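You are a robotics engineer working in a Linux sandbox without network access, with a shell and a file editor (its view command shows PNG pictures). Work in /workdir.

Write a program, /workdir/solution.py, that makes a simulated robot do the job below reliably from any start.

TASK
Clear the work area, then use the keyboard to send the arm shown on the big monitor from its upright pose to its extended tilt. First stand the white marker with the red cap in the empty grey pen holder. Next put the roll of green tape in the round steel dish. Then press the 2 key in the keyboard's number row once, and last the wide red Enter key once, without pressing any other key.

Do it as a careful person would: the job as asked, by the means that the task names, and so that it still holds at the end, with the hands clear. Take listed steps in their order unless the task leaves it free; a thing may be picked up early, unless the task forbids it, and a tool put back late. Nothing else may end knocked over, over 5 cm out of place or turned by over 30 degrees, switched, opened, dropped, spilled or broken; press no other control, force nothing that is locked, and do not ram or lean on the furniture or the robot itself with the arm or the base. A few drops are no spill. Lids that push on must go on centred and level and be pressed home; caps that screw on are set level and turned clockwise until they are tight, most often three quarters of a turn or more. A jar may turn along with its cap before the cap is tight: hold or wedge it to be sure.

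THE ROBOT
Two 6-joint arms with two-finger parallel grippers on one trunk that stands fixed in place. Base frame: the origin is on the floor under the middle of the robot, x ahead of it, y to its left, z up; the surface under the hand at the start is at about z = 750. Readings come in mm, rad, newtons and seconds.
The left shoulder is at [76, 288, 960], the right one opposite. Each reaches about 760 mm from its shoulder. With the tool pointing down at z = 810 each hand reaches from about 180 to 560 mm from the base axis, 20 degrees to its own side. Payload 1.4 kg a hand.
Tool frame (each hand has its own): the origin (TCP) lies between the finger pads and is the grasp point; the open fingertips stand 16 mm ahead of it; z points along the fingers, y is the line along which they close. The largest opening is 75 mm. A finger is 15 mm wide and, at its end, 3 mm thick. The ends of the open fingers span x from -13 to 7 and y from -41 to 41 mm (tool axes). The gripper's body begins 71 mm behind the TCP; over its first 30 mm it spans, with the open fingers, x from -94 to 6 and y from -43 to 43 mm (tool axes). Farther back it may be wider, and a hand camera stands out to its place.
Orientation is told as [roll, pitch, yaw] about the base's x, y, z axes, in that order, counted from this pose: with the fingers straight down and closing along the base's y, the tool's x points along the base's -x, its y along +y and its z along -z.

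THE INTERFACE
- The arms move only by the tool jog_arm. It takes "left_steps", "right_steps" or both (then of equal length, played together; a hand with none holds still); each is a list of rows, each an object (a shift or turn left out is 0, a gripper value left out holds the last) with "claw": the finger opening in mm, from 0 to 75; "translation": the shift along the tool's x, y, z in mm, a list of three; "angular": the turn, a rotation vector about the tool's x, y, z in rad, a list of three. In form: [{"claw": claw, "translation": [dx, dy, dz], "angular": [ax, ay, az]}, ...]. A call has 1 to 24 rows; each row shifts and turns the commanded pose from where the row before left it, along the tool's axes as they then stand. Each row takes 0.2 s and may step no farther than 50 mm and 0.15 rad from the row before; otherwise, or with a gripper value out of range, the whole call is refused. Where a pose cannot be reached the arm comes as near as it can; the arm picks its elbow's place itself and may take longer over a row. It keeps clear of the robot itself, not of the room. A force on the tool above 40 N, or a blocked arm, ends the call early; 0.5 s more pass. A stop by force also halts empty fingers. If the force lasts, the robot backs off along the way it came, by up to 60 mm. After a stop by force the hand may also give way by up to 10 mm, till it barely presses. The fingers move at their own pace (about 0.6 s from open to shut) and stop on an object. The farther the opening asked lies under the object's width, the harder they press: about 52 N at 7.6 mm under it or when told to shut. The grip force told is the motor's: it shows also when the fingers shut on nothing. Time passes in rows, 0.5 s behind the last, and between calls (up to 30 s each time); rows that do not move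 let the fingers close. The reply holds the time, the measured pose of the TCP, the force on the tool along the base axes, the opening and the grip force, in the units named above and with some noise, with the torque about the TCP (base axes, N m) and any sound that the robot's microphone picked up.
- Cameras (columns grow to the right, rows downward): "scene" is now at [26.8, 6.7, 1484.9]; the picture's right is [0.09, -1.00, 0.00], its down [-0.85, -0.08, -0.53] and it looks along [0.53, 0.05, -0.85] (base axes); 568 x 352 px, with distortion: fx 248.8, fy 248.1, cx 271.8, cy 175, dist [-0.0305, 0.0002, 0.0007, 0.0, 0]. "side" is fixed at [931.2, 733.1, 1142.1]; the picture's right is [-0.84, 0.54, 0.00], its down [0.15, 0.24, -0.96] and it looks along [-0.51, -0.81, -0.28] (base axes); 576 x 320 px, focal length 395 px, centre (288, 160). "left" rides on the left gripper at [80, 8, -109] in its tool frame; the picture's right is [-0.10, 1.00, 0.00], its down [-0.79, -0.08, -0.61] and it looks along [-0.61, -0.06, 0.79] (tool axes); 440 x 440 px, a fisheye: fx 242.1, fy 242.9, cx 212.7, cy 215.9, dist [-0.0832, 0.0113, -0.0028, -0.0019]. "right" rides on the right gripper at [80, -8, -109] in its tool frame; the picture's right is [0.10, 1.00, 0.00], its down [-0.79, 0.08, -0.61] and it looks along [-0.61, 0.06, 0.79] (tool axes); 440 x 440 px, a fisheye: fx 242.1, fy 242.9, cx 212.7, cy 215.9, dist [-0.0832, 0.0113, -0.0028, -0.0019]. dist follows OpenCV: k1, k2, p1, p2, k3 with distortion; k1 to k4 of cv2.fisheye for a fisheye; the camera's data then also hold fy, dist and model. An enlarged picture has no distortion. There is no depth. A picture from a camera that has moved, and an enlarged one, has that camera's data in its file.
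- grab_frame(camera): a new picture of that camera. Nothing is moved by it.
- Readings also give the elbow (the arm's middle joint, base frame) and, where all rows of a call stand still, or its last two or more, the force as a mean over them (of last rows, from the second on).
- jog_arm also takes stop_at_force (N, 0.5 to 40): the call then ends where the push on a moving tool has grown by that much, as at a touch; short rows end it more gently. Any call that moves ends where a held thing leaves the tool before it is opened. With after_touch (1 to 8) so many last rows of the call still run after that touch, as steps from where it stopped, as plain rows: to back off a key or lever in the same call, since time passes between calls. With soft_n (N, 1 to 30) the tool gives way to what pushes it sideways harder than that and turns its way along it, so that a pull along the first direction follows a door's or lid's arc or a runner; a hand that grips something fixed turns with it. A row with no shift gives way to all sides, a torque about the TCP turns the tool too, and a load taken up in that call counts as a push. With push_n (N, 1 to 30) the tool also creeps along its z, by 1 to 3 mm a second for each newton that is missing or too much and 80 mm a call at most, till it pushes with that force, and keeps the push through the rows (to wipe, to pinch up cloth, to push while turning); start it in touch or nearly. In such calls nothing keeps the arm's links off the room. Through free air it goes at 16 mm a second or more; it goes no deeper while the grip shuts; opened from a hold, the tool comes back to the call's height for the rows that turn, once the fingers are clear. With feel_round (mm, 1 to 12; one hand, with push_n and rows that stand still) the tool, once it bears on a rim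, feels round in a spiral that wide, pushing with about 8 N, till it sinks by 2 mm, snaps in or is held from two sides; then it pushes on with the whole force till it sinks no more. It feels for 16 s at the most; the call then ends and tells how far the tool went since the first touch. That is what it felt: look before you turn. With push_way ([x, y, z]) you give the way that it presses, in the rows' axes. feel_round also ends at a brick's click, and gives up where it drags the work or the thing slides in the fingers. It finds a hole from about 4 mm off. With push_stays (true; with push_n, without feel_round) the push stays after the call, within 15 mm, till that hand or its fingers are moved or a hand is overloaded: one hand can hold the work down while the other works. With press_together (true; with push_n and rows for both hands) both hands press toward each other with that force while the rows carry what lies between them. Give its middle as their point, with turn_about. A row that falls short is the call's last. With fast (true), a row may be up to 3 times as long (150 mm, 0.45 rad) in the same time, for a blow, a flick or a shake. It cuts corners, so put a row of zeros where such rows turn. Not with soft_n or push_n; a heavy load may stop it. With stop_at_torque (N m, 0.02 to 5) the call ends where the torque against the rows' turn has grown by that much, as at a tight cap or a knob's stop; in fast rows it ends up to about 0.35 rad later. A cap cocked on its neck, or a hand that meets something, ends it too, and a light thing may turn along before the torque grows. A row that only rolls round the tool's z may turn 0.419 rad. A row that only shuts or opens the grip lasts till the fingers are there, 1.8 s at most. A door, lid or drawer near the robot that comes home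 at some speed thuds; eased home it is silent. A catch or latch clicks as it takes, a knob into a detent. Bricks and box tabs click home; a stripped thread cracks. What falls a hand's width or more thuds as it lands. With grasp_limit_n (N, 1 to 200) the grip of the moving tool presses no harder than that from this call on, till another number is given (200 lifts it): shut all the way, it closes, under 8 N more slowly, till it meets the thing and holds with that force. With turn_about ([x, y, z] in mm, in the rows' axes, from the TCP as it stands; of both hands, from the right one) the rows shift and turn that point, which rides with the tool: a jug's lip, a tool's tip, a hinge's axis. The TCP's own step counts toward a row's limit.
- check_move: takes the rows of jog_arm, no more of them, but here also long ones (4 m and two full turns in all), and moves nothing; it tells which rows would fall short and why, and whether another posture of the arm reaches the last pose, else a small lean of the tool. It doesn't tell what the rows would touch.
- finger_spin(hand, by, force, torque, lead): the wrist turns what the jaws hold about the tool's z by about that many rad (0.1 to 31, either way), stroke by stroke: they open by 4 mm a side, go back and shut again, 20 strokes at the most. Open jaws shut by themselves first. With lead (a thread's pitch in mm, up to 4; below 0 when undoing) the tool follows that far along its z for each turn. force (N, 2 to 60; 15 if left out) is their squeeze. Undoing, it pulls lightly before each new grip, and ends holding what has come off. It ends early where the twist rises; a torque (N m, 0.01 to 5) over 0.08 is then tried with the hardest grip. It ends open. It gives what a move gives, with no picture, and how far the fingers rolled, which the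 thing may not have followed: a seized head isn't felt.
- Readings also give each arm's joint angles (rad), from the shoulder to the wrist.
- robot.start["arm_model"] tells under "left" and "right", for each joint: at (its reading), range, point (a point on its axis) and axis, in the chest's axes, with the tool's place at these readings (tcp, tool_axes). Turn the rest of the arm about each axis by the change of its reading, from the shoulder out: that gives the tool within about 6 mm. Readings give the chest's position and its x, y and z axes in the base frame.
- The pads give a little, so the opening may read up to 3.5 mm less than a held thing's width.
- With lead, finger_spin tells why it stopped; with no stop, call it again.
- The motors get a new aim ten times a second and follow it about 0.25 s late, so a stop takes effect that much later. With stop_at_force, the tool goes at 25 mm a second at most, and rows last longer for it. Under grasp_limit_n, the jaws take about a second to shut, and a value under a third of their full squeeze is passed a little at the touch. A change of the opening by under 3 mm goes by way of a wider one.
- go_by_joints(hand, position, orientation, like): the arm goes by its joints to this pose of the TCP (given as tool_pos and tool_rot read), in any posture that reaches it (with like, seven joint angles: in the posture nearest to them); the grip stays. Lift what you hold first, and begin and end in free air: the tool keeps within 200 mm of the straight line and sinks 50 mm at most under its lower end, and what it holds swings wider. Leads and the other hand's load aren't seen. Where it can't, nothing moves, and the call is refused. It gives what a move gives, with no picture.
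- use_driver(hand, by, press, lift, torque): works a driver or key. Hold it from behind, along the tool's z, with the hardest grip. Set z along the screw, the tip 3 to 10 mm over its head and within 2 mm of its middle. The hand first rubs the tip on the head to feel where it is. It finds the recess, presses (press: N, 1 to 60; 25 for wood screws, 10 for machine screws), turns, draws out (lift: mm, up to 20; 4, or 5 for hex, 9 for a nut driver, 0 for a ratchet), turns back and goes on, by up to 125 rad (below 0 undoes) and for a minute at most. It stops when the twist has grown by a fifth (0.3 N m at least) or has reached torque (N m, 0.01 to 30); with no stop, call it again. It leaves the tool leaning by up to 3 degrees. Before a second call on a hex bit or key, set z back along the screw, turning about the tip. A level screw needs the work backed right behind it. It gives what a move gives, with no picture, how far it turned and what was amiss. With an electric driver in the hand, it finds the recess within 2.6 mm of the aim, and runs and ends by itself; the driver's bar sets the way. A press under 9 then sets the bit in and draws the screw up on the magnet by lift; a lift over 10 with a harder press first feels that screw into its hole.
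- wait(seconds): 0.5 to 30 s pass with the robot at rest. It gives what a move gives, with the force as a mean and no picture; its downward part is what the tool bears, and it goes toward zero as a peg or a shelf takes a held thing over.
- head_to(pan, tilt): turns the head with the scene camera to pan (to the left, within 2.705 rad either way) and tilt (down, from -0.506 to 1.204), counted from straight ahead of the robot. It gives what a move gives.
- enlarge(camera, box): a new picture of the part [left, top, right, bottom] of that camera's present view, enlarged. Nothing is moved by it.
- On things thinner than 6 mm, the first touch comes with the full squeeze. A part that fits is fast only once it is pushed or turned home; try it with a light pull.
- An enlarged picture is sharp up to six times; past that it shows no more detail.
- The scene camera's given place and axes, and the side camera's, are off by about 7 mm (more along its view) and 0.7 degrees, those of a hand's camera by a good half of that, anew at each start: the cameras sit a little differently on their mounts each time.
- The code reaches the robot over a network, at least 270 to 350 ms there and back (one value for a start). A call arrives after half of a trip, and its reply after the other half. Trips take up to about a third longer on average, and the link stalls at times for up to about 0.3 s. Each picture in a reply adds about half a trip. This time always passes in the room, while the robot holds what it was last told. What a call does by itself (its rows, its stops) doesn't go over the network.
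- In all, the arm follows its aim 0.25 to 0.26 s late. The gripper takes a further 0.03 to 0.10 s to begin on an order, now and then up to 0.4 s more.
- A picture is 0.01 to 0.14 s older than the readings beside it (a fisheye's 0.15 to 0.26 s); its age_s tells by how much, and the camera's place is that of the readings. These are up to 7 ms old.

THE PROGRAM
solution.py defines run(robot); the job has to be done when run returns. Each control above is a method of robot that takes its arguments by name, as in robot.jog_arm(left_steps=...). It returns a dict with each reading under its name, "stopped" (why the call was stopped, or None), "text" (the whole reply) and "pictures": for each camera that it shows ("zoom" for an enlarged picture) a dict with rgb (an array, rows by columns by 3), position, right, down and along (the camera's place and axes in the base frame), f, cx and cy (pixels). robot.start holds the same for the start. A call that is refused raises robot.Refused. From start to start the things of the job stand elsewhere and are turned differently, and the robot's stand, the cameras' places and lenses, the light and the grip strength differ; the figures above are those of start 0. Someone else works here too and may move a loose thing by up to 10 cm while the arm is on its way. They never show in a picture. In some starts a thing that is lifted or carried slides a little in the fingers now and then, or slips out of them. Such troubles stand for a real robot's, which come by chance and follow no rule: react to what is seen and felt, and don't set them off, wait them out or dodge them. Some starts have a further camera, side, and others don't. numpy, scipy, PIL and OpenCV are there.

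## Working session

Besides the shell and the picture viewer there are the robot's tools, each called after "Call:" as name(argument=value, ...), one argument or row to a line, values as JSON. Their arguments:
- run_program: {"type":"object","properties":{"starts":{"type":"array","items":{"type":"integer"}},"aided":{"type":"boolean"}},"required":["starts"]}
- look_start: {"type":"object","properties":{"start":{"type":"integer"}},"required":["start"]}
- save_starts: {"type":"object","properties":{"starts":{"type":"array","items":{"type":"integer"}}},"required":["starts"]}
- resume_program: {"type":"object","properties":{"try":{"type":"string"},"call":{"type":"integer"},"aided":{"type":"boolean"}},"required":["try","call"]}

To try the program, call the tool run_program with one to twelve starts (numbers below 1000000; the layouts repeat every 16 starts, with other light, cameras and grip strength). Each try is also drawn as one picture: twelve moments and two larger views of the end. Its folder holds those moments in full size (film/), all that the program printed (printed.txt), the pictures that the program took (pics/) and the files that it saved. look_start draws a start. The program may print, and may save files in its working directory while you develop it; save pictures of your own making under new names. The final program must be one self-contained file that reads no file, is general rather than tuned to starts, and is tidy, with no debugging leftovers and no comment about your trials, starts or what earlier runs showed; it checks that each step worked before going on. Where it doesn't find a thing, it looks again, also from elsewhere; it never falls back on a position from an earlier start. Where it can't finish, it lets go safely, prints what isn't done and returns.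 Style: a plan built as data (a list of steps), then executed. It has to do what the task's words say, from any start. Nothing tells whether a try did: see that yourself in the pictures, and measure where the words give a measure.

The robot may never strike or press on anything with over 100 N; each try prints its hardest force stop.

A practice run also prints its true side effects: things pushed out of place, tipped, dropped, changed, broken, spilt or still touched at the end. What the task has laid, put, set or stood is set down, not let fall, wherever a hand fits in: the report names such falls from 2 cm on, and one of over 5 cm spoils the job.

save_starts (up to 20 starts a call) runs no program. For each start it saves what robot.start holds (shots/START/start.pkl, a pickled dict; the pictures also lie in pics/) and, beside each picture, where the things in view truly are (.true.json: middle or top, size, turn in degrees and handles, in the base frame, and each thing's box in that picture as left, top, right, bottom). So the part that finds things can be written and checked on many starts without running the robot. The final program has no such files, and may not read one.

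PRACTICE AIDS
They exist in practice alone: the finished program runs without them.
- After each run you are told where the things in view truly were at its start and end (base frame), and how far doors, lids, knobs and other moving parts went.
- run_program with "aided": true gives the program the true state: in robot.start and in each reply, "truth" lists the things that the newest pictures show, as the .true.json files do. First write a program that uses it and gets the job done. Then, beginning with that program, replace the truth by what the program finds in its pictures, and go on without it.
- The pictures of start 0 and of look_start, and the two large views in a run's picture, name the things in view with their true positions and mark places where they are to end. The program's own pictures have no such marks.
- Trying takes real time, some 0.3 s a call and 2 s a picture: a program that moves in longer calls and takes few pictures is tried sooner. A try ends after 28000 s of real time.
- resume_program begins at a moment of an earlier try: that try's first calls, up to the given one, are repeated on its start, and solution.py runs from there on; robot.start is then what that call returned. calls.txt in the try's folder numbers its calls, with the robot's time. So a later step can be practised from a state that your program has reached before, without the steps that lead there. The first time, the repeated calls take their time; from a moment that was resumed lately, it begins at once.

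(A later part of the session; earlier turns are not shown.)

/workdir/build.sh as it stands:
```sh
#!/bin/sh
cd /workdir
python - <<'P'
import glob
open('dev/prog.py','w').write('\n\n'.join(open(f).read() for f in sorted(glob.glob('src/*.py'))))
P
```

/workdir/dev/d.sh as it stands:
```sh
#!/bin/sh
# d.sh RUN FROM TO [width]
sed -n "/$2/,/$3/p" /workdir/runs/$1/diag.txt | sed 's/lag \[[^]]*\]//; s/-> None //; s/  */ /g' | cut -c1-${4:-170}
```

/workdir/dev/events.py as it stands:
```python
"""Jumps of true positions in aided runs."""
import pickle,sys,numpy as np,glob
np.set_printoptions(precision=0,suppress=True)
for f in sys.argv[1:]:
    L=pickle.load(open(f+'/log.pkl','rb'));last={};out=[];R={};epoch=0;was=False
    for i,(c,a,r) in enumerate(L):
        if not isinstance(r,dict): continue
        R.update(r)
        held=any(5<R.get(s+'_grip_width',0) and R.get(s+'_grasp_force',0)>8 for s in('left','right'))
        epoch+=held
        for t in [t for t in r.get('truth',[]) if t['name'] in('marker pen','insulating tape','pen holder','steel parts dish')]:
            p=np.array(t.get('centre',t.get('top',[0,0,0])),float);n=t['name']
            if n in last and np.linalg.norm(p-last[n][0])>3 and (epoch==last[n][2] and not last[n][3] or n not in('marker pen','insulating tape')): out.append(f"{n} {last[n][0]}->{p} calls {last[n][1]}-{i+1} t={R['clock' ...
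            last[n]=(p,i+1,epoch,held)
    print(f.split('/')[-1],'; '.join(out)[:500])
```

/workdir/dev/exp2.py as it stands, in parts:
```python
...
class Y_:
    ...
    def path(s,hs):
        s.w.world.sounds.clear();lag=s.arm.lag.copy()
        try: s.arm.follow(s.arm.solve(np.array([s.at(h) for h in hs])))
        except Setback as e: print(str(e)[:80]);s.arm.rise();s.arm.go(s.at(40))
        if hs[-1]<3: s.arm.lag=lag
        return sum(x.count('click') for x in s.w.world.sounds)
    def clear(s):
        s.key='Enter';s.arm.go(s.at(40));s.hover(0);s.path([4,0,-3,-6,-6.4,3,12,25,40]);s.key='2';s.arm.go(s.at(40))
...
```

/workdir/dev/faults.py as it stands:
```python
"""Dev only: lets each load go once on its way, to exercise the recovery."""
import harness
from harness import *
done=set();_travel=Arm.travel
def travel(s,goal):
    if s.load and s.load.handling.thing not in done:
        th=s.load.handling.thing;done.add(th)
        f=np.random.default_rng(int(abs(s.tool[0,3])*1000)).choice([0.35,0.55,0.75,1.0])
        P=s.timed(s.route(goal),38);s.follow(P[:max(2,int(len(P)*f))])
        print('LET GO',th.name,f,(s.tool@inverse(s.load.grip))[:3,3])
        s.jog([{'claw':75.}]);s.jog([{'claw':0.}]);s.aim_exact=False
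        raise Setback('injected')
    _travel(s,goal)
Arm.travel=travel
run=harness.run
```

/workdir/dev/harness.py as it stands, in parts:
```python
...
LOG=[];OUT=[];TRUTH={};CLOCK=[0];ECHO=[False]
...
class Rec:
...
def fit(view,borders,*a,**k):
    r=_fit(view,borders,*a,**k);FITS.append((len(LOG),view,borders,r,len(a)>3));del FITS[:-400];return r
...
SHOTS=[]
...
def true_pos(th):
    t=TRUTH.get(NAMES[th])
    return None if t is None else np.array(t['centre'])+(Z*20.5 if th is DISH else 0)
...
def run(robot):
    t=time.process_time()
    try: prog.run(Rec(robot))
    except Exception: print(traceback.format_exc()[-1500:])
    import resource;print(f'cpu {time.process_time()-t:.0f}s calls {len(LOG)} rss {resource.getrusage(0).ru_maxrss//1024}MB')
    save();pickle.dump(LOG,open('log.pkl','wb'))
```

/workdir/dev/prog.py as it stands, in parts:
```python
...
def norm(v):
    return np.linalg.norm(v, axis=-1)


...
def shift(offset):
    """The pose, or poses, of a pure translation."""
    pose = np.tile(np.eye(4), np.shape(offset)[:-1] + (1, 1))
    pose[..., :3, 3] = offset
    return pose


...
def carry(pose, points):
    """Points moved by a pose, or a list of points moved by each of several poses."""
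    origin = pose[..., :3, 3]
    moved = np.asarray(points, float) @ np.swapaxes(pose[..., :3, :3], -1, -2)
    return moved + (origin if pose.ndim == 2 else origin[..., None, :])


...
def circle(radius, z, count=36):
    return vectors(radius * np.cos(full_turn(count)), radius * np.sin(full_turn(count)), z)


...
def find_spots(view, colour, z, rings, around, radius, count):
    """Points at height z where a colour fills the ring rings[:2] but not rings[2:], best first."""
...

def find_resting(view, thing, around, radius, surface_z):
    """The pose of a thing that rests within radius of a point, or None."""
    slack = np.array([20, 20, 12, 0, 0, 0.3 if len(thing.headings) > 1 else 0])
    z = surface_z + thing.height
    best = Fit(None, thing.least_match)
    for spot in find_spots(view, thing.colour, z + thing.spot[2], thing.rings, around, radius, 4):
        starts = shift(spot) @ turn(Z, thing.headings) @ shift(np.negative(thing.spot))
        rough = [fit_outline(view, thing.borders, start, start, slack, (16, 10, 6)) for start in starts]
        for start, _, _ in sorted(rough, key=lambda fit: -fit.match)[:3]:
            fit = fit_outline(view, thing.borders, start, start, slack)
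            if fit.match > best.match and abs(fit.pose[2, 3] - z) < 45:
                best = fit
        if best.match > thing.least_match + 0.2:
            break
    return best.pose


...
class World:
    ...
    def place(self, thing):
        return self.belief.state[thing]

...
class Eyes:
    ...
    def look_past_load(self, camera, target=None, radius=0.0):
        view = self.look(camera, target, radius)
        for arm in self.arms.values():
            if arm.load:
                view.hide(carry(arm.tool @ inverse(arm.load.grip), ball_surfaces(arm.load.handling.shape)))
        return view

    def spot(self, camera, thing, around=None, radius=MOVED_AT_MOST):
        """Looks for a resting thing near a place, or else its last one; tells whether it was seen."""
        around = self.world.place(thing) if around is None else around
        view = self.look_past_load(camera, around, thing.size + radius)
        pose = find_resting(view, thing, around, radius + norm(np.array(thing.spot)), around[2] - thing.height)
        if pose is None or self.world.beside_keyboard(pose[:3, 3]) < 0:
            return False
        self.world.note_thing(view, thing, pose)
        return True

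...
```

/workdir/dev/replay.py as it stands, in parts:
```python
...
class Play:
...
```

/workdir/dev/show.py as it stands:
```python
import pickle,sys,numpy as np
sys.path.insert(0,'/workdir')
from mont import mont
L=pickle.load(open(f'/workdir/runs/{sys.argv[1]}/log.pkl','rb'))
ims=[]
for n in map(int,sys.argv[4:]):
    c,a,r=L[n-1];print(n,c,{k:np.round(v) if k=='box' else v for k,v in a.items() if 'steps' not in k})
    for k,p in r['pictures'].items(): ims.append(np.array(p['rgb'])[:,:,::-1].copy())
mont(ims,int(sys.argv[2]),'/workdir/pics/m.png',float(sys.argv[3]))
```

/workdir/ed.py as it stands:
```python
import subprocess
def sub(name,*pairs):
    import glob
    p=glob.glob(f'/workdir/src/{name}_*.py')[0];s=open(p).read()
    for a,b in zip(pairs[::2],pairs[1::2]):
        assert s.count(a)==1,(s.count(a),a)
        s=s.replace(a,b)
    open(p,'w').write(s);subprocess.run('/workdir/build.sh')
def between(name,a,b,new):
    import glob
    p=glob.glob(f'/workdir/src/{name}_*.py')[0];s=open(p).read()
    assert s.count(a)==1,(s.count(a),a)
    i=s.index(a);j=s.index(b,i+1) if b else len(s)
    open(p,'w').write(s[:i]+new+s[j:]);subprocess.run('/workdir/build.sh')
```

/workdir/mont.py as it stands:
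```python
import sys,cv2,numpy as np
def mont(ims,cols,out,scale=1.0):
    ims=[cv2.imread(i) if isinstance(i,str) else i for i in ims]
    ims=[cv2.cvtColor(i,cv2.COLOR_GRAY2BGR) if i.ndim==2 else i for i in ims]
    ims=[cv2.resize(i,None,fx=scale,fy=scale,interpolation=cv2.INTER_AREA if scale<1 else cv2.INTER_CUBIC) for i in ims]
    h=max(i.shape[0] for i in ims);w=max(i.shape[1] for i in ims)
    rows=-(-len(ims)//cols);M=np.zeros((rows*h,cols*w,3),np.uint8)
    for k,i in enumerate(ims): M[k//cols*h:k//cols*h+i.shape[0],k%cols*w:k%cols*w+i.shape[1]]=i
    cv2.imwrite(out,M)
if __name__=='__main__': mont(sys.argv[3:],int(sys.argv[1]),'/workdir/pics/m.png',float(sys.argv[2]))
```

Call:
run_program(
  starts=[46,47,49,54],
  aided=true,
)

```text
start 46: the program ran to its end; ended at 488 s after 293 calls; force stops 0; side effects: none; picture: runs/035_start46/film.png
truly, at the start (base frame, mm): marker pen middle [394.0, -325.0, 759.0], turned -60.0 degrees; pen holder middle [530.0, -293.0, 797.0], turned -15.0 degrees; insulating tape middle [646.0, -47.0, 775.0], turned -90.0 degrees; steel parts dish middle [645.0, 190.0, 771.0], turned -90.0 degrees; two key middle [521.0, 346.0, 786.0], slid to -0.0 (shut 0.0, open 4.0); enter key middle [483.0, 130.0, 783.0], slid to -0.0 (shut 0.0, open 4.0); alt key middle [445.0, 334.0, 780.0], slid to -0.0 (shut 0.0, open 4.0); space key middle [445.0, 263.0, 781.0], slid to -0.0 (shut 0.0, open 4.0); letter c key middle [464.0, 303.0, 781.0], slid to -0.0 (shut 0.0, open 4.0); letter v key middle [464.0, 284.0, 781.0], slid to -0.0 (shut 0.0, open 4.0); letter x key middle [464.0, 322.0, 781.0], slid to -0.0 (shut 0.0, open 4.0); letter b key middle [464.0, 265.0, 781.0], slid to -0.0 (shut 0.0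, open 4.0); function key middle [445.0, 358.0, 780.0], slid to -0.0 (shut 0.0, open 4.0); letter z key middle [464.0, 341.0, 781.0], slid to -0.0 (shut 0.0, open 4.0); letter f key middle [483.0, 294.0, 783.0], slid to -0.0 (shut 0.0, open 4.0); letter d key middle [483.0, 313.0, 783.0], slid to -0.0 (shut 0.0, open 4.0)
truly, at the end (base frame, mm): marker pen middle [530.0, -294.0, 821.0], turned 136.0 degrees; pen holder middle [530.0, -293.0, 797.0], turned -15.0 degrees; insulating tape middle [645.0, 190.0, 773.0], turned -61.0 degrees; steel parts dish middle [645.0, 190.0, 771.0], turned -90.0 degrees; two key middle [521.0, 346.0, 786.0], slid to -0.0 (shut 0.0, open 4.0); enter key middle [483.0, 130.0, 783.0], slid to -0.0 (shut 0.0, open 4.0); bolt middle [350.0, -570.0, 759.0], turned -10.0 degrees; bolt middle [340.0, -605.0, 759.0], turned 7.0 degrees; run switch middle [417.0, -661.0, 794.0], turned to -22.0 degrees (shut -22.0, open 22.0); nut middle [425.0, -565.0, 754.0], turned -90.0 degrees; nut middle [435.0, -595.0, 754.0], turned -70.0 degrees; shift key middle [464.0, 372.0, 782.0], slid to -0.0 (shut 0.0, open 4.0); washer middle [470.0, -570.0, 751.0], turned -90.0 degrees; test disc middle [435.0, -750.0, 822.0], turned to -0.0 degrees (shut 0.0, open 360.0); motor test jig middle [435.0, -710.0, 780.0], turned -90.0 degrees; caps lock key middle [483.0, 377.0, 783.0], slid to -0.0 (shut 0.0, open 4.0)
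truly, parts that move: two key slides from 0 (shut) to 4 (open) mm: -0 at the start, -0 to -0 on the way, -0 at the end; enter key slides from 0 (shut) to 4 (open) mm: -0 at the start, -0 to -0 on the way, -0 at the end; alt key slides from 0 (shut) to 4 (open) mm: -0 at the start, -0 to -0 on the way, -0 at the end; space key slides from 0 (shut) to 4 (open) mm: -0 at the start, -0 to -0 on the way, -0 at the end; letter c key slides from 0 (shut) to 4 (open) mm: -0 at the start, -0 to -0 on the way, -0 at the end; letter v key slides from 0 (shut) to 4 (open) mm: -0 at the start, -0 to -0 on the way, -0 at the end; letter x key slides from 0 (shut) to 4 (open) mm: -0 at the start, -0 to -0 on the way, -0 at the end; letter b key slides from 0 (shut) to 4 (open) mm: -0 at the start, -0 to -0 on the way, -0 at the end
Done: find the things and calibrate the arms
Setback: the right arm stopped: stopped in row 13 (right hand): the held thing left the tool; the commanded pose is now the measured one
Done: stand the marker in the pen holder
LET GO tape 0.55 [657.5  64.9 839.5]
Setback: injected
Done: put the tape in the dish
Done: press the 2 key
Done: press the Enter key
cpu 43s calls 294 rss 471MB

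start 47: the program ran to its end; ended at 325 s after 175 calls; force stops 0; side effects: insulating tape was dropped, not set down; insulating tape was let fall 5 cm into its place; picture: runs/035_start47/film.png
truly, at the start (base frame, mm): marker pen middle [488.0, -380.0, 759.0], turned -29.0 degrees; pen holder middle [377.0, -139.0, 797.0], turned -93.0 degrees; insulating tape middle [646.0, -47.0, 775.0], turned -90.0 degrees; steel parts dish middle [645.0, 190.0, 771.0], turned -90.0 degrees; two key middle [521.0, 346.0, 786.0], slid to -0.0 (shut 0.0, open 4.0); enter key middle [483.0, 130.0, 783.0], slid to -0.0 (shut 0.0, open 4.0); alt key middle [445.0, 334.0, 780.0], slid to -0.0 (shut 0.0, open 4.0); space key middle [445.0, 263.0, 781.0], slid to -0.0 (shut 0.0, open 4.0); letter c key middle [464.0, 303.0, 781.0], slid to -0.0 (shut 0.0, open 4.0); letter v key middle [464.0, 284.0, 781.0], slid to -0.0 (shut 0.0, open 4.0); letter x key middle [464.0, 322.0, 781.0], slid to -0.0 (shut 0.0, open 4.0); letter b key middle [464.0, 265.0, 781.0], slid to -0.0 (shut 0.0, open 4.0); function key middle [445.0, 358.0, 780.0], slid to -0.0 (shut 0.0, open 4.0); letter z key middle [464.0, 341.0, 781.0], slid to -0.0 (shut 0.0, open 4.0); letter f key middle [483.0, 294.0, 783.0], slid to -0.0 (shut 0.0, open 4.0); letter d key middle [483.0, 313.0, 783.0], slid to -0.0 (shut 0.0, open 4.0)
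truly, at the end (base frame, mm): marker pen middle [373.0, -127.0, 821.0], turned -91.0 degrees; pen holder middle [377.0, -139.0, 797.0], turned -93.0 degrees; insulating tape middle [640.0, 194.0, 773.0], turned 106.0 degrees; steel parts dish middle [645.0, 190.0, 771.0], turned -90.0 degrees; two key middle [521.0, 346.0, 786.0], slid to -0.0 (shut 0.0, open 4.0); enter key middle [483.0, 130.0, 783.0], slid to -0.0 (shut 0.0, open 4.0); bolt middle [350.0, -570.0, 759.0], turned -10.0 degrees; bolt middle [340.0, -605.0, 759.0], turned 7.0 degrees; nut middle [425.0, -565.0, 754.0], turned -90.0 degrees; nut middle [435.0, -595.0, 754.0], turned -70.0 degrees; ctrl key middle [445.0, 382.0, 780.0], slid to -0.0 (shut 0.0, open 4.0); washer middle [470.0, -570.0, 751.0], turned -90.0 degrees; function key middle [445.0, 358.0, 780.0], slid to -0.0 (shut 0.0, open 4.0); shift key middle [464.0, 372.0, 782.0], slid to -0.0 (shut 0.0, open 4.0); test disc middle [435.0, -750.0, 822.0], turned to -0.0 degrees (shut 0.0, open 360.0); motor test jig middle [435.0, -710.0, 780.0], turned -90.0 degrees
truly, parts that move: two key slides from 0 (shut) to 4 (open) mm: -0 at the start, -0 to -0 on the way, -0 at the end; enter key slides from 0 (shut) to 4 (open) mm: -0 at the start, -0 to -0 on the way, -0 at the end; alt key slides from 0 (shut) to 4 (open) mm: -0 at the start, -0 to -0 on the way, -0 at the end; space key slides from 0 (shut) to 4 (open) mm: -0 at the start, -0 to -0 on the way, -0 at the end; letter c key slides from 0 (shut) to 4 (open) mm: -0 at the start, -0 to -0 on the way, -0 at the end; letter v key slides from 0 (shut) to 4 (open) mm: -0 at the start, -0 to -0 on the way, -0 at the end; letter x key slides from 0 (shut) to 4 (open) mm: -0 at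 the start, -0 to -0 on the way, -0 at the end; letter b key slides from 0 (shut) to 4 (open) mm: -0 at the start, -0 to -0 on the way, -0 at the end
Done: find the things and calibrate the arms
LET GO marker 1.0 [ 364.9 -145.2  930.4]
Setback: injected
Done: stand the marker in the pen holder
LET GO tape 0.75 [654.  120.3 841.1]
Setback: injected
Done: put the tape in the dish
Done: press the 2 key
Done: press the Enter key
cpu 30s calls 176 rss 334MB

start 49: the program ran to its end; ended at 461 s after 266 calls; force stops 0; side effects: insulating tape was let fall 5 cm into its place; picture: runs/035_start49/film.png
truly, at the start (base frame, mm): marker pen middle [461.0, -404.0, 759.0], turned -37.0 degrees; pen holder middle [357.0, -206.0, 797.0], turned 172.0 degrees; insulating tape middle [646.0, -47.0, 775.0], turned -90.0 degrees; steel parts dish middle [645.0, 190.0, 771.0], turned -90.0 degrees; two key middle [521.0, 346.0, 786.0], slid to -0.0 (shut 0.0, open 4.0); enter key middle [483.0, 130.0, 783.0], slid to -0.0 (shut 0.0, open 4.0); alt key middle [445.0, 334.0, 780.0], slid to -0.0 (shut 0.0, open 4.0); space key middle [445.0, 263.0, 781.0], slid to -0.0 (shut 0.0, open 4.0); letter c key middle [464.0, 303.0, 781.0], slid to -0.0 (shut 0.0, open 4.0); letter v key middle [464.0, 284.0, 781.0], slid to -0.0 (shut 0.0, open 4.0); letter x key middle [464.0, 322.0, 781.0], slid to -0.0 (shut 0.0, open 4.0); function key middle [445.0, 358.0, 780.0], slid to -0.0 (shut 0.0, open 4.0); letter b key middle [464.0, 265.0, 781.0], slid to -0.0 (shut 0.0, open 4.0); letter z key middle [464.0, 341.0, 781.0], slid to -0.0 (shut 0.0, open 4.0); letter f key middle [483.0, 294.0, 783.0], slid to -0.0 (shut 0.0, open 4.0); letter d key middle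 [483.0, 313.0, 783.0], slid to -0.0 (shut 0.0, open 4.0)
truly, at the end (base frame, mm): marker pen middle [359.0, -207.0, 821.0], turned 114.0 degrees; pen holder middle [357.0, -206.0, 797.0], turned 173.0 degrees; insulating tape middle [640.0, 186.0, 773.0], turned -80.0 degrees; steel parts dish middle [645.0, 190.0, 771.0], turned -90.0 degrees; two key middle [521.0, 346.0, 786.0], slid to -0.0 (shut 0.0, open 4.0); enter key middle [483.0, 130.0, 783.0], slid to -0.0 (shut 0.0, open 4.0); bolt middle [350.0, -570.0, 759.0], turned -10.0 degrees; bolt middle [340.0, -605.0, 759.0], turned 7.0 degrees; run switch middle [417.0, -661.0, 794.0], turned to -22.0 degrees (shut -22.0, open 22.0); nut middle [425.0, -565.0, 754.0], turned -90.0 degrees; nut middle [435.0, -595.0, 754.0], turned -70.0 degrees; ctrl key middle [445.0, 382.0, 780.0], slid to -0.0 (shut 0.0, open 4.0); function key middle [445.0, 358.0, 780.0], slid to -0.0 (shut 0.0, open 4.0); washer middle [470.0, -570.0, 751.0], turned -90.0 degrees; shift key middle [464.0, 372.0, 782.0], slid to -0.0 (shut 0.0, open 4.0); test disc middle [435.0, -750.0, 822.0], turned to -0.0 degrees (shut 0.0, open 360.0)
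truly, parts that move: two key slides from 0 (shut) to 4 (open) mm: -0 at the start, -0 to -0 on the way, -0 at the end; enter key slides from 0 (shut) to 4 (open) mm: -0 at the start, -0 to -0 on the way, -0 at the end; alt key slides from 0 (shut) to 4 (open) mm: -0 at the start, -0 to -0 on the way, -0 at the end; space key slides from 0 (shut) to 4 (open) mm: -0 at the start, -0 to -0 on the way, -0 at the end; letter c key slides from 0 (shut) to 4 (open) mm: -0 at the start, -0 to -0 on the way, -0 at the end; letter v key slides from 0 (shut) to 4 (open) mm: -0 at the start, -0 to -0 on the way, -0 at the end; letter x key slides from 0 (shut) to 4 (open) mm: -0 at the start, -0 to -0 on the way, -0 at the end; function key slides from 0 (shut) to 4 (open) mm: -0 at the start, -0 to -0 on the way, -0 at the end
Done: find the things and calibrate the arms
LET GO marker 0.55 [ 394.5 -333.3  890.3]
Setback: injected
Done: stand the marker in the pen holder
Setback: the tape is gone from its place
LET GO tape 1.0 [641.8 184.1 831.7]
Setback: injected
Done: put the tape in the dish
Done: press the 2 key
Done: press the Enter key
cpu 47s calls 267 rss 414MB

start 54: the program ran to its end; ended at 417 s after 240 calls; force stops 0; side effects: insulating tape was let fall 4 cm into its place; picture: runs/035_start54/film.png
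truly, at the start (base frame, mm): marker pen middle [702.0, -226.0, 759.0], turned 28.0 degrees; pen holder middle [543.0, -305.0, 797.0], turned 150.0 degrees; insulating tape middle [632.0, 70.0, 775.0], turned -45.0 degrees; steel parts dish middle [463.0, 237.0, 771.0], turned -45.0 degrees; two key middle [265.0, 260.0, 786.0], slid to -0.0 (shut 0.0, open 4.0); enter key middle [391.0, 80.0, 783.0], slid to -0.0 (shut 0.0, open 4.0); f four key middle [323.0, 237.0, 788.0], slid to -0.0 (shut 0.0, open 4.0); f five key middle [343.0, 217.0, 788.0], slid to -0.0 (shut 0.0, open 4.0); f three key middle [310.0, 250.0, 788.0], slid to -0.0 (shut 0.0, open 4.0); f six key middle [357.0, 203.0, 788.0], slid to -0.0 (shut 0.0, open 4.0); f two key middle [296.0, 264.0, 788.0], slid to -0.0 (shut 0.0, open 4.0); tissue middle [403.0, 360.0, 750.0], its own corners [[327.0, 353.0, 750.0], [420.0, 286.0, 750.0], [479.0, 366.0, 750.0], [386.0, 434.0, 750.0]], 100% lying open; phone middle [425.0, 366.0, 754.0], turned -36.0 degrees; f seven key middle [370.0, 190.0, 788.0], slid to -0.0 (shut 0.0, open 4.0); f one key middle [283.0, 277.0, 788.0], slid to -0.0 (shut 0.0, open 4.0); five key middle [306.0, 219.0, 786.0], slid to -0.0 (shut 0.0, open 4.0)
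truly, at the end (base frame, mm): marker pen middle [540.0, -303.0, 821.0], turned 62.0 degrees; pen holder middle [543.0, -305.0, 797.0], turned 150.0 degrees; insulating tape middle [489.0, 225.0, 773.0], turned -46.0 degrees; steel parts dish middle [463.0, 237.0, 771.0], turned -45.0 degrees; two key middle [265.0, 260.0, 786.0], slid to -0.0 (shut 0.0, open 4.0); enter key middle [391.0, 80.0, 783.0], slid to -0.0 (shut 0.0, open 4.0); crumpled tissue middle [340.0, 407.0, 764.0], its own corners [[293.0, 381.0, 750.0], [366.0, 367.0, 752.0], [390.0, 424.0, 753.0], [312.0, 454.0, 754.0]], 82% lying open; charging lead middle [348.0, 637.0, 769.0]; escape key middle [256.0, 304.0, 788.0], slid to -0.0 (shut 0.0, open 4.0); spare lead middle [375.0, 628.0, 767.0]; backtick key middle [238.0, 287.0, 786.0], slid to -0.0 (shut 0.0, open 4.0); phone middle [406.0, 524.0, 756.0], turned -15.0 degrees; one key middle [252.0, 273.0, 786.0], slid to -0.0 (shut 0.0, open 4.0); tab key middle [228.0, 270.0, 784.0], slid to -0.0 (shut 0.0, open 4.0); f one key middle [283.0, 277.0, 788.0], slid to -0.0 (shut 0.0, open 4.0); caps lock key middle [216.0, 255.0, 783.0], slid to -0.0 (shut 0.0, open 4.0)
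truly, parts that move: two key slides from 0 (shut) to 4 (open) mm: -0 at the start, -0 to -0 on the way, -0 at the end; enter key slides from 0 (shut) to 4 (open) mm: -0 at the start, -0 to -0 on the way, -0 at the end; f four key slides from 0 (shut) to 4 (open) mm: -0 at the start, -0 to -0 on the way, -0 at the end; f five key slides from 0 (shut) to 4 (open) mm: -0 at the start, -0 to -0 on the way, -0 at the end; f three key slides from 0 (shut) to 4 (open) mm: -0 at the start, -0 to -0 on the way, -0 at the end; f six key slides from 0 (shut) to 4 (open) mm: -0 at the start, -0 to -0 on the way, -0 at the end; f two key slides from 0 (shut) to 4 (open) mm: -0 at the start, -0 to -0 on the way, -0 at the end; f seven key slides from 0 (shut) to 4 (open) mm: -0 at the start, -0 to -0 on the way, -0 at the end
Done: find the things and calibrate the arms
LET GO marker 0.55 [ 617.9 -254.5  887.8]
Setback: injected
Done: stand the marker in the pen holder
LET GO tape 0.75 [498.9 217.3 833.3]
Setback: injected
Done: put the tape in the dish
Done: press the 2 key
Done: press the Enter key
cpu 40s calls 241 rss 377MB
```

```bash
cd /workdir; python dev/events.py runs/03[345]_* | cut -c1-260; dev/d.sh 035_start49 "Done: stand" "LET GO\|stow left" 150 | head -22; for r in runs/03[45]_*; do sed -n '/Done: put the tape/,$p' $r/diag.txt | awk '/choose_stance/{n=0} /spot_keyboard (left|right)/{n++} /Done: press/{printf n" "}'; done
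```

```text
033_start35 
033_start36 insulating tape [646.   3. 775.]->[638.  22. 776.] calls 121-122 t=206; insulating tape [638.  22. 776.]->[626.  53. 775.] calls 122-123 t=207
033_start37 marker pen [ 475. -342.  759.]->[ 410. -337.  759.] calls 82-83 t=151; marker pen [ 410. -337.  759.]->[ 397. -336.  759.] calls 83-84 t=153; marker pen [ 541. -215.  822.]->[ 542. -211.  822.] calls 117-118 t=199
033_start39 
033_start48 
033_start50 
034_start39 
034_start40 
034_start41 marker pen [ 526. -321.  759.]->[ 518. -261.  759.] calls 75-76 t=130
034_start43 
034_start44 marker pen [415. -59. 822.]->[414. -62. 821.] calls 103-104 t=172
034_start45 
035_start46 
035_start47 
035_start49 
035_start54 insulating tape [632.  70. 775.]->[653. 145. 775.] calls 168-169 t=292
[153 248s] PRINT Done: stand the marker in the pen holder
[155 252s] spot scene dish -> True s match 0.96 sup 76 at [639.7 184.2 791.6] h 0 ERR [-5.3 -5.8 0.1]
[156 252s] spot scene tape -> True s match 0.96 sup 94 at [642.3 -52.1 773.2] h -0 ERR [-3.7 -5.1 -1.8]
[157 258s] go left [573.6 216.8 941. ] miss [ 3.4 -1.5 1.6] F [6.0, -0.3, 1.4]
[159 259s] spot left dish -> True l match 0.83 sup 54 at [641. 184.4 791.6] h -0 ERR [-4. -5.6 0.1]
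[160 261s] slide left [576.4 214.8 950. ] miss [-0.3 1.2 -1.4] F [-7.8, 1.4, -2.9]
[162 271s] go right [572.8 -79.7 920. ] miss [-2.2 -0.6 5.5] F [-9.2, -4.2, -2.4]
[164 272s] spot right tape -> True r match 0.97 sup 94 at [641.8 -51.2 774. ] h -0 ERR [-4.2 -4.2 -1. ]
[164 272s] choose_way tape -> (left,[inf inf 1.3 0.9 0.9 1.1 1.6 1.9 2.5 3. ],None) 
[164 272s] > take left tape [inf inf 1.3 0.9 0.9 1.1 1.6 1.9 2.5 3. ]
[165 275s] slide right [571.1 -81.3 950. ] miss [1.8 0.5 3.2] F [-7.1, -4.1, -4.1]
[166 280s] set_fingers left 75.00 75.0
[168 288s] go left [624.7 -48.2 836.5] miss [-2.4 -1.8 1.2] F [-9.5, 8.0, 0.7]
[170 289s] spot left tape -> True l match 0.68 sup 32 at [641.8 -51.9 775.1] h 0 ERR [-4.2 -4.9 0.1]
[173 294s] slide left [627.9 -49.5 807. ] miss [0.2 0.4 0.2] F [-6.6, 4.0, 1.3]
[175 295s] spot left tape -> False nofit
[177 297s] spot left tape -> False nofit
[178 297s] spot scene tape -> False nofit
[178 297s] PRINT Setback: the tape is gone from its place
[179 300s] slide left [628.2 -49.1 877.3] miss [-0.6 0.9 -4.6] F [-3.8, 3.5, -1.4]
[182 307s] spot scene dish -> True s match 0.96 sup 76 at [640.9 184.5 791.6] h 0 ERR [-4.1 -5.5 0.1]
[184 313s] go left [566.7 219.2 928.4] miss [-1.6 0.5 0.9] F [3.7, -0.2, 2.5]
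3 3 3 3 3 3 3 3 3 3 3 3 3 3 3 3 3 3 3 3 
```

```bash
cd /workdir && dev/d.sh 035_start49 "gone from" "stow left" 130 | grep "spot.*tape"; python dev/show.py 035_start49 4 0.7 170 175 177 178
```

```text
[190 320s] spot scene tape -> True s match 0.97 sup 96 at [641.7 -51.9 775. ] h 0 ERR [-4.3 -4.9 -0. ]
[198 340s] spot right tape -> True r match 0.97 sup 95 at [641.8 -51.6 774.8] h 0 ERR [-4.2 -4.6 -0.2]
[204 357s] spot left tape -> True l match 0.71 sup 37 at [641.9 -51.8 775. ] h 0 ERR [-4.1 -4.8 0. ]
[210 365s] spot left tape -> True l match 0.66 sup 27 at [641.8 -51.7 775.3] h -0 ERR [-4.2 -4.7 0.3]
170 enlarge {'camera': 'left', 'box': array([126.,  45., 296., 209.])}
175 enlarge {'camera': 'left', 'box': array([116.,  77., 303., 259.])}
177 grab_frame {'camera': 'left'}
178 enlarge {'camera': 'scene', 'box': array([242.,  99., 336., 193.])}
```

View /workdir/pics/m.png

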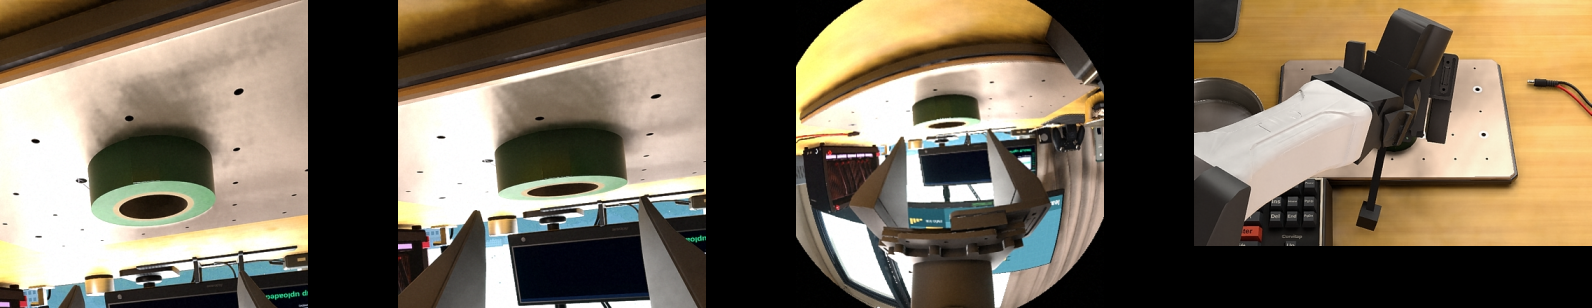

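```bash
cd /workdir && python - <<'P'
from ed import *
sub('b','''def find_resting(view, thing, around, radius, surface_z):
    """The pose of a thing that rests within radius of a point, or None."""
''','''def find_resting(view, thing, around, radius, last_pose=None):
    """The pose of a thing that rests within radius of a point and at about its height, or None."""
''','''    z = surface_z + thing.height
    best = Fit(None, thing.least_match)
    for spot in find_spots(view, thing.colour, z + thing.spot[2], thing.rings, around, radius, 4):
''','''    spots = find_spots(view, thing.colour, around[2] + thing.spot[2], thing.rings, around, radius + norm(thing.spot), 4)
    if last_pose is not None:
        spots.append(carry(last_pose, thing.spot))
    best = Fit(None, thing.least_match)
    for spot in spots:
''','''abs(fit.pose[2, 3] - z) < 45''','''abs(fit.pose[2, 3] - around[2]) < 45''')
sub('e','''        around = self.world.place(thing) if around is None else around
        view = self.look_past_load(camera, around, thing.size + radius)
        pose = find_resting(view, thing, around, radius + norm(np.array(thing.spot)), around[2] - thing.height)
''','''        last_pose = None
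        if around is None:
            around, last_pose = self.world.place(thing), self.world.pose(thing)
        view = self.look_past_load(camera, around, thing.size + radius)
        pose = find_resting(view, thing, around, radius, last_pose)
''')
P
grep -n "\.spot(" src/*.py | cut -c1-150; cat dev/replay.py; awk 'length>120{print FILENAME": "FNR": "length}' src/*.py; grep -c "spot .* False" runs/03[345]_*/diag.txt runs/01[01]_*/diag.txt | tr '\n' ' ' | sed 's/runs.//g; s/.diag.txt//g'
```

```text
src/e_eyes.py:111:        return any([self.spot("scene", thing), self.spot(arm.side, thing, radius=30)])
src/e_eyes.py:117:            if self.spot("scene", thing):
src/e_eyes.py:122:            if any(self.spot("scene", thing, np.append(spot[:2], z), 50)
src/e_eyes.py:136:        return self.spot(arm.side, thing)
src/f_job.py:192:            self.eyes.spot(arm.side, thing, radius=40)
src/f_job.py:198:            self.eyes.spot(arm.side, handling.thing, radius=40)
src/f_job.py:246:            if not (self.eyes.spot(arm.side, thing, radius=25) or self.eyes.spot(arm.side, thing)
src/f_job.py:247:                    or self.eyes.spot("scene", thing)):
"""Replays a recorded run offline against the present program, as long as the calls agree by name."""
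import sys,pickle,harness,prog
from harness import *
class End(BaseException): pass
class Play:
    class Refused(Exception): pass
    def __init__(s,folder): s.L=pickle.load(open(folder+'/log.pkl','rb'));s.start=s.L[0][2];s.i=1
    def __getattr__(s,name):
        def f(**k):
            if s.i>=len(s.L) or s.L[s.i][0]!=name or s.L[s.i][1].get('camera')!=k.get('camera'): raise End(f'diverged at {s.i}: {name}')
            r=s.L[s.i][2];s.i+=1
            if isinstance(r,str): raise s.Refused(r)
            return r
        return f
if __name__=='__main__':
    try: prog.run(Rec(Play(sys.argv[1])))
    except End as e: print(e)
    save('/workdir/pics')
033_start35:0 033_start36:1 033_start37:4 033_start39:4 033_start48:17 033_start50:3 034_start39:2 034_start40:1 034_start41:3 034_start43:22 034_start44:0 034_start45:2 035_start46:4 035_start47:0 035_start49:4 035_start54:4 010_start17:2 010_start19:0 010_start20:0 010_start21:3 010_start23:2 010_start24:0 010_start25:2 010_start27:2 010_start29:2 010_start32:2 011_start18:3 011_start28:3 011_start30:3 011_start31:2 011_start33:3 011_start34:3 
```

```bash
cd /workdir && grep "spot .* False" runs/033_start48/diag.txt runs/034_start43/diag.txt | sed 's/.*start//; s/.diag.txt//; s/  */ /g' | cut -c1-100 | awk 'NR%3==1'; cat > dev/t_hint.py <<'P'
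import sys; sys.path.insert(0,'/workdir/dev')
from replay import *
import collections
_fr=prog.find_resting;_fs=prog.find_spots;rng=np.random.default_rng(0);C=collections.Counter()
def fr(view,thing,around,radius,last=None):
    a=_fr(view,thing,around,radius)
    if last is not None:
        b=_fr(view,thing,around,radius,last);t=true_pos(thing)
        if (a is None)!=(b is None) or a is not None and norm((a-b)[:3,3])>2: print(' ',len(LOG),view.camera,thing.name,'old',None if a is None else (a-last)[:3,3],'new',(b-last)[:3,3],'true',t-last[:3,3])
        prog.find_spots=lambda *k:[]
        for i in range(2):
            d=rng.uniform(30,100)*circle(1,0)[rng.integers(36)];c=_fr(view,thing,around+d,radius,shift(d)@last)
            C[thing.name,'none' if c is None else 'same' if norm((c-(last if a is None else a))[:3,3])<6 else 'WRONG']+=1
        prog.find_spots=_fs
    return a
prog.find_resting=fr;prog.print=lambda *a:None
for r in sys.argv[1:]:
    LOG.clear();SHOTS.clear();print(r)
    try: prog.run(Rec(Play(r)))
    except End as e: print(e)
print(sorted(C.items()))
P
timeout 570 python dev/t_hint.py runs/034_start3* runs/034_start4[013] > /tmp/a.txt 2>&1 & timeout 570 python dev/t_hint.py runs/033_start3[67] runs/033_start[45]* > /tmp/b.txt 2>&1; wait; cat /tmp/a.txt /tmp/b.txt | cut -c1-330
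```

```text
48:[15 18s] spot scene pen holder [679. 361. 797.] 50 -> False s match 0.33 sup -31
48:[22 25s] spot scene pen holder [ 463. -611. 797.] 50 -> False s match 0.29 sup -39
48:[31 35s] spot scene pen holder [661. 178. 797.] 50 -> False s match 0.27 sup -43
48:[40 45s] spot scene pen holder [670. 364. 797.] 50 -> False s match 0.35 sup -26
48:[45 50s] spot scene pen holder [142. 28. 797.] 50 -> False s match 0.17 sup -56
48:[130 200s] spot right pen holder -> False r match 0.00 sup 0
43:[17 19s] spot scene pen holder [634. 349. 797.] 50 -> False s match 0.37 sup -24
43:[22 22s] spot scene pen holder [139. 46. 797.] 50 -> False s match 0.17 sup -56
43:[29 30s] spot scene pen holder [148. -80. 797.] 50 -> False s match 0.17 sup -56
43:[34 34s] spot scene pen holder [634. 358. 797.] 50 -> False s match 0.33 sup -30
43:[39 38s] spot scene pen holder [910. -38. 797.] 50 -> False s match 0.44 sup -13
43:[48 52s] spot scene pen holder [634. 367. 797.] 50 -> False s match 0.40 sup -12
43:[55 59s] spot scene pen holder [577. 601. 797.] 50 -> False nofit
runs/034_start39
runs/034_start40
runs/034_start41
diverged at 99: enlarge
runs/034_start43
diverged at 141: jog_arm
[(('dish', 'none'), 25), (('dish', 'same'), 3), (('marker', 'WRONG'), 4), (('marker', 'none'), 24), (('marker', 'same'), 6), (('pen holder', 'none'), 43), (('pen holder', 'same'), 1), (('tape', 'none'), 13), (('tape', 'same'), 3)]
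runs/033_start36
runs/033_start37
  85 right marker old None new [-81.6  11.4   2.8] true [-68.4  13.3   0.4]
runs/033_start48
runs/033_start50
  111 scene pen holder old [ 3.  -0.8 -4.4] new [ 1.8 -0.6 -2.7] true [ 7.5  2.2 -0.1]
[(('dish', 'none'), 52), (('dish', 'same'), 4), (('marker', 'none'), 27), (('marker', 'same'), 9), (('pen holder', 'none'), 55), (('pen holder', 'same'), 1), (('tape', 'none'), 38), (('tape', 'same'), 4)]
```

```bash
cd /workdir && sed -i "s/^        prog.find_spots=_fs/            if c is not None and norm((c-(last if a is None else a))[:3,3])>=6: print('  W',len(LOG),view.camera,thing.name,a is None,(c-last)[:3,3],np.degrees(heading(c)-heading(last)).round(),t-last[:3,3],max(f[3][1] for f in FITS[-3:]))\n&/" dev/t_hint.py && timeout 570 python dev/t_hint.py runs/034_start3* runs/034_start4[013] | cut -c1-200
```

```text
runs/034_start39
  W 78 right marker False [-3.8  1.   2.5] -180.0 [6.6 2.9 0.4] 0.6201894
runs/034_start40
  W 72 scene marker False [-11.3  -3.2   9.9] -0.0 [15.1  4.2  0.3] 0.6777383
  W 72 scene marker False [ 3.4 -1.1 -4.1] -181.0 [15.1  4.2  0.3] 0.74504906
runs/034_start41
diverged at 99: enlarge
runs/034_start43
  W 121 right marker False [-10.4   4.3  11.2] -0.0 [ 5.3 -0.6  0.3] 0.6257727
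diverged at 141: jog_arm
[(('dish', 'none'), 25), (('dish', 'same'), 3), (('marker', 'WRONG'), 4), (('marker', 'none'), 24), (('marker', 'same'), 6), (('pen holder', 'none'), 43), (('pen holder', 'same'), 1), (('tape', 'none'
```

```bash
cd /workdir && python - <<'P'
from ed import *
between('b','def find_resting(','        starts = shift(spot)','''def find_resting(view, thing, around, radius):
    """The pose of a thing that rests within radius of a point and at about its height, or None."""
    is_round = len(thing.headings) == 1
    slack = np.array([20, 20, 12, 0, 0, 0 if is_round else 0.3])
    z = around[2]
    spots = find_spots(view, thing.colour, z + thing.spot[2], thing.rings, around, radius + norm(thing.spot), 4)
    if is_round:
        spots.append(around + thing.spot)  # seen edge-on, it shows no ring of colour
    best = Fit(None, thing.least_match)
    for spot in spots:
''')
sub('b','abs(fit.pose[2, 3] - around[2]) < 45','abs(fit.pose[2, 3] - z) < 45')
sub('e','''        last_pose = None
        if around is None:
            around, last_pose = self.world.place(thing), self.world.pose(thing)
''','''        around = self.world.place(thing) if around is None else around
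''','radius, last_pose)','radius)')
P
cat > /tmp/t.py <<'P'
import sys; sys.path.insert(0,'/workdir/dev')
import faults
from replay import *
try: prog.run(Rec(Play('/workdir/runs/035_start49')))
except End as e: print(e)
print('\n'.join(OUT[-3:]))
P
python /tmp/t.py | cut -c1-160; dev/d.sh 034_start43 "" "calibrate\|fingertips" 120 | grep -v False | head -8; python dev/show.py 034_start43 3 0.9 $(python - <<'P'
import pickle
L=pickle.load(open('/workdir/runs/034_start43/log.pkl','rb'))
print(*[i for i,l in enumerate(L[:70]) if l[0]=='grab_frame' and L[i-1][0]=='head_to'][2:11])
P
)
```

```text
Done: find the things and calibrate the arms
LET GO marker 0.55 [ 394.5 -333.3  890.4]
Setback: injected
Done: stand the marker in the pen holder
diverged at 175: jog_arm
[173 294s] slide left [627.9 -49.5 807. ] -> None miss [0.2 0.4 0.2] lag [ 2.5 13.2  8.8  5.4  4.7  4.7] F [-6.6, 4.0, 1.3]
[175 295s] spot left tape -> True l match 0.79 sup 49 at [642.2 -51.7 775.1] h -0 ERR [-3.8 -4.7  0.1]
[175 295s] close_in left tape [-11.3   2.    7.9] -> True 
15 head_to {'pan': 0.0, 'tilt': 0.95}
18 head_to {'pan': -0.23999480436162937, 'tilt': 1.15}
25 head_to {'pan': -0.9, 'tilt': 0.95}
27 head_to {'pan': -0.12209331858492013, 'tilt': 1.15}
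32 head_to {'pan': 0.9, 'tilt': 0.95}
37 head_to {'pan': -0.11007551361616502, 'tilt': 0.6442087621822665}
40 head_to {'pan': 0.6507690147901755, 'tilt': 1.15}
46 head_to {'pan': 0.0, 'tilt': 0.95}
50 head_to {'pan': -1.2226226060668952, 'tilt': 1.1360716460929245}sed: -e expression #1, char 0: no previous regular expression
Traceback (most recent call last):
  File "/workdir/dev/show.py", line 9, in <module>
    mont(ims,int(sys.argv[2]),'/workdir/pics/m.png',float(sys.argv[3]))
    ~~~~^^^^^^^^^^^^^^^^^^^^^^^^^^^^^^^^^^^^^^^^^^^^^^^^^^^^^^^^^^^^^^^
  File "/workdir/mont.py", line 6, in mont
    h=max(i.shape[0] for i in ims);w=max(i.shape[1] for i in ims)
ValueError: max() iterable argument is empty
```

View /workdir/pics/m.png

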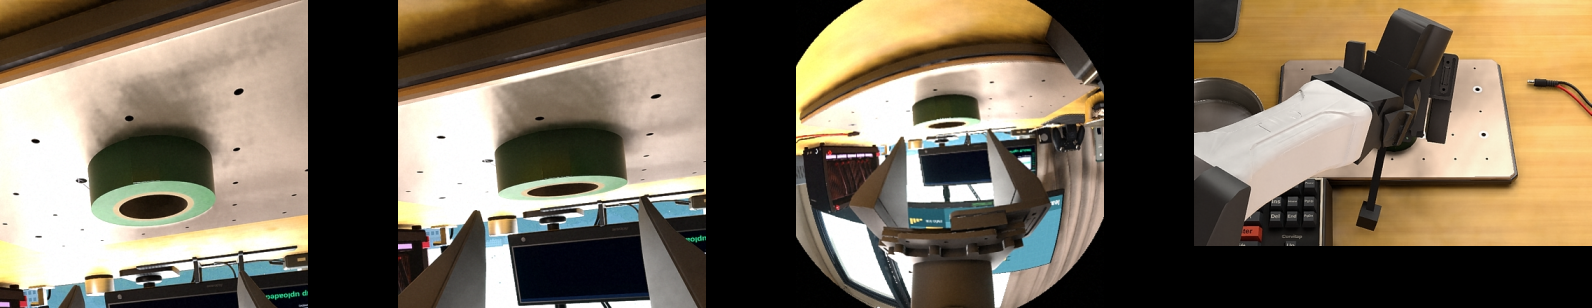

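```bash
cd /workdir && ls && wc -l src/*.py dev/prog.py && awk 'length>120' src/*.py | head && cat solution.py && cat build.sh
```

```text
build.sh
dev
ed.py
kin0.py
mont.py
pics
runs
shots
solution.py
src
start0
truth.py
   195 src/a_geometry.py
   551 src/b_vision.py
   136 src/c_world.py
   224 src/d_arm.py
   232 src/e_eyes.py
   454 src/f_job.py
  1802 dev/prog.py
  3594 total
import sys; sys.path.insert(0,'/workdir/dev')
from faults import run
#!/bin/sh
cd /workdir
python - <<'P'
import glob
open('dev/prog.py','w').write('\n\n'.join(open(f).read() for f in sorted(glob.glob('src/*.py'))))
P
```

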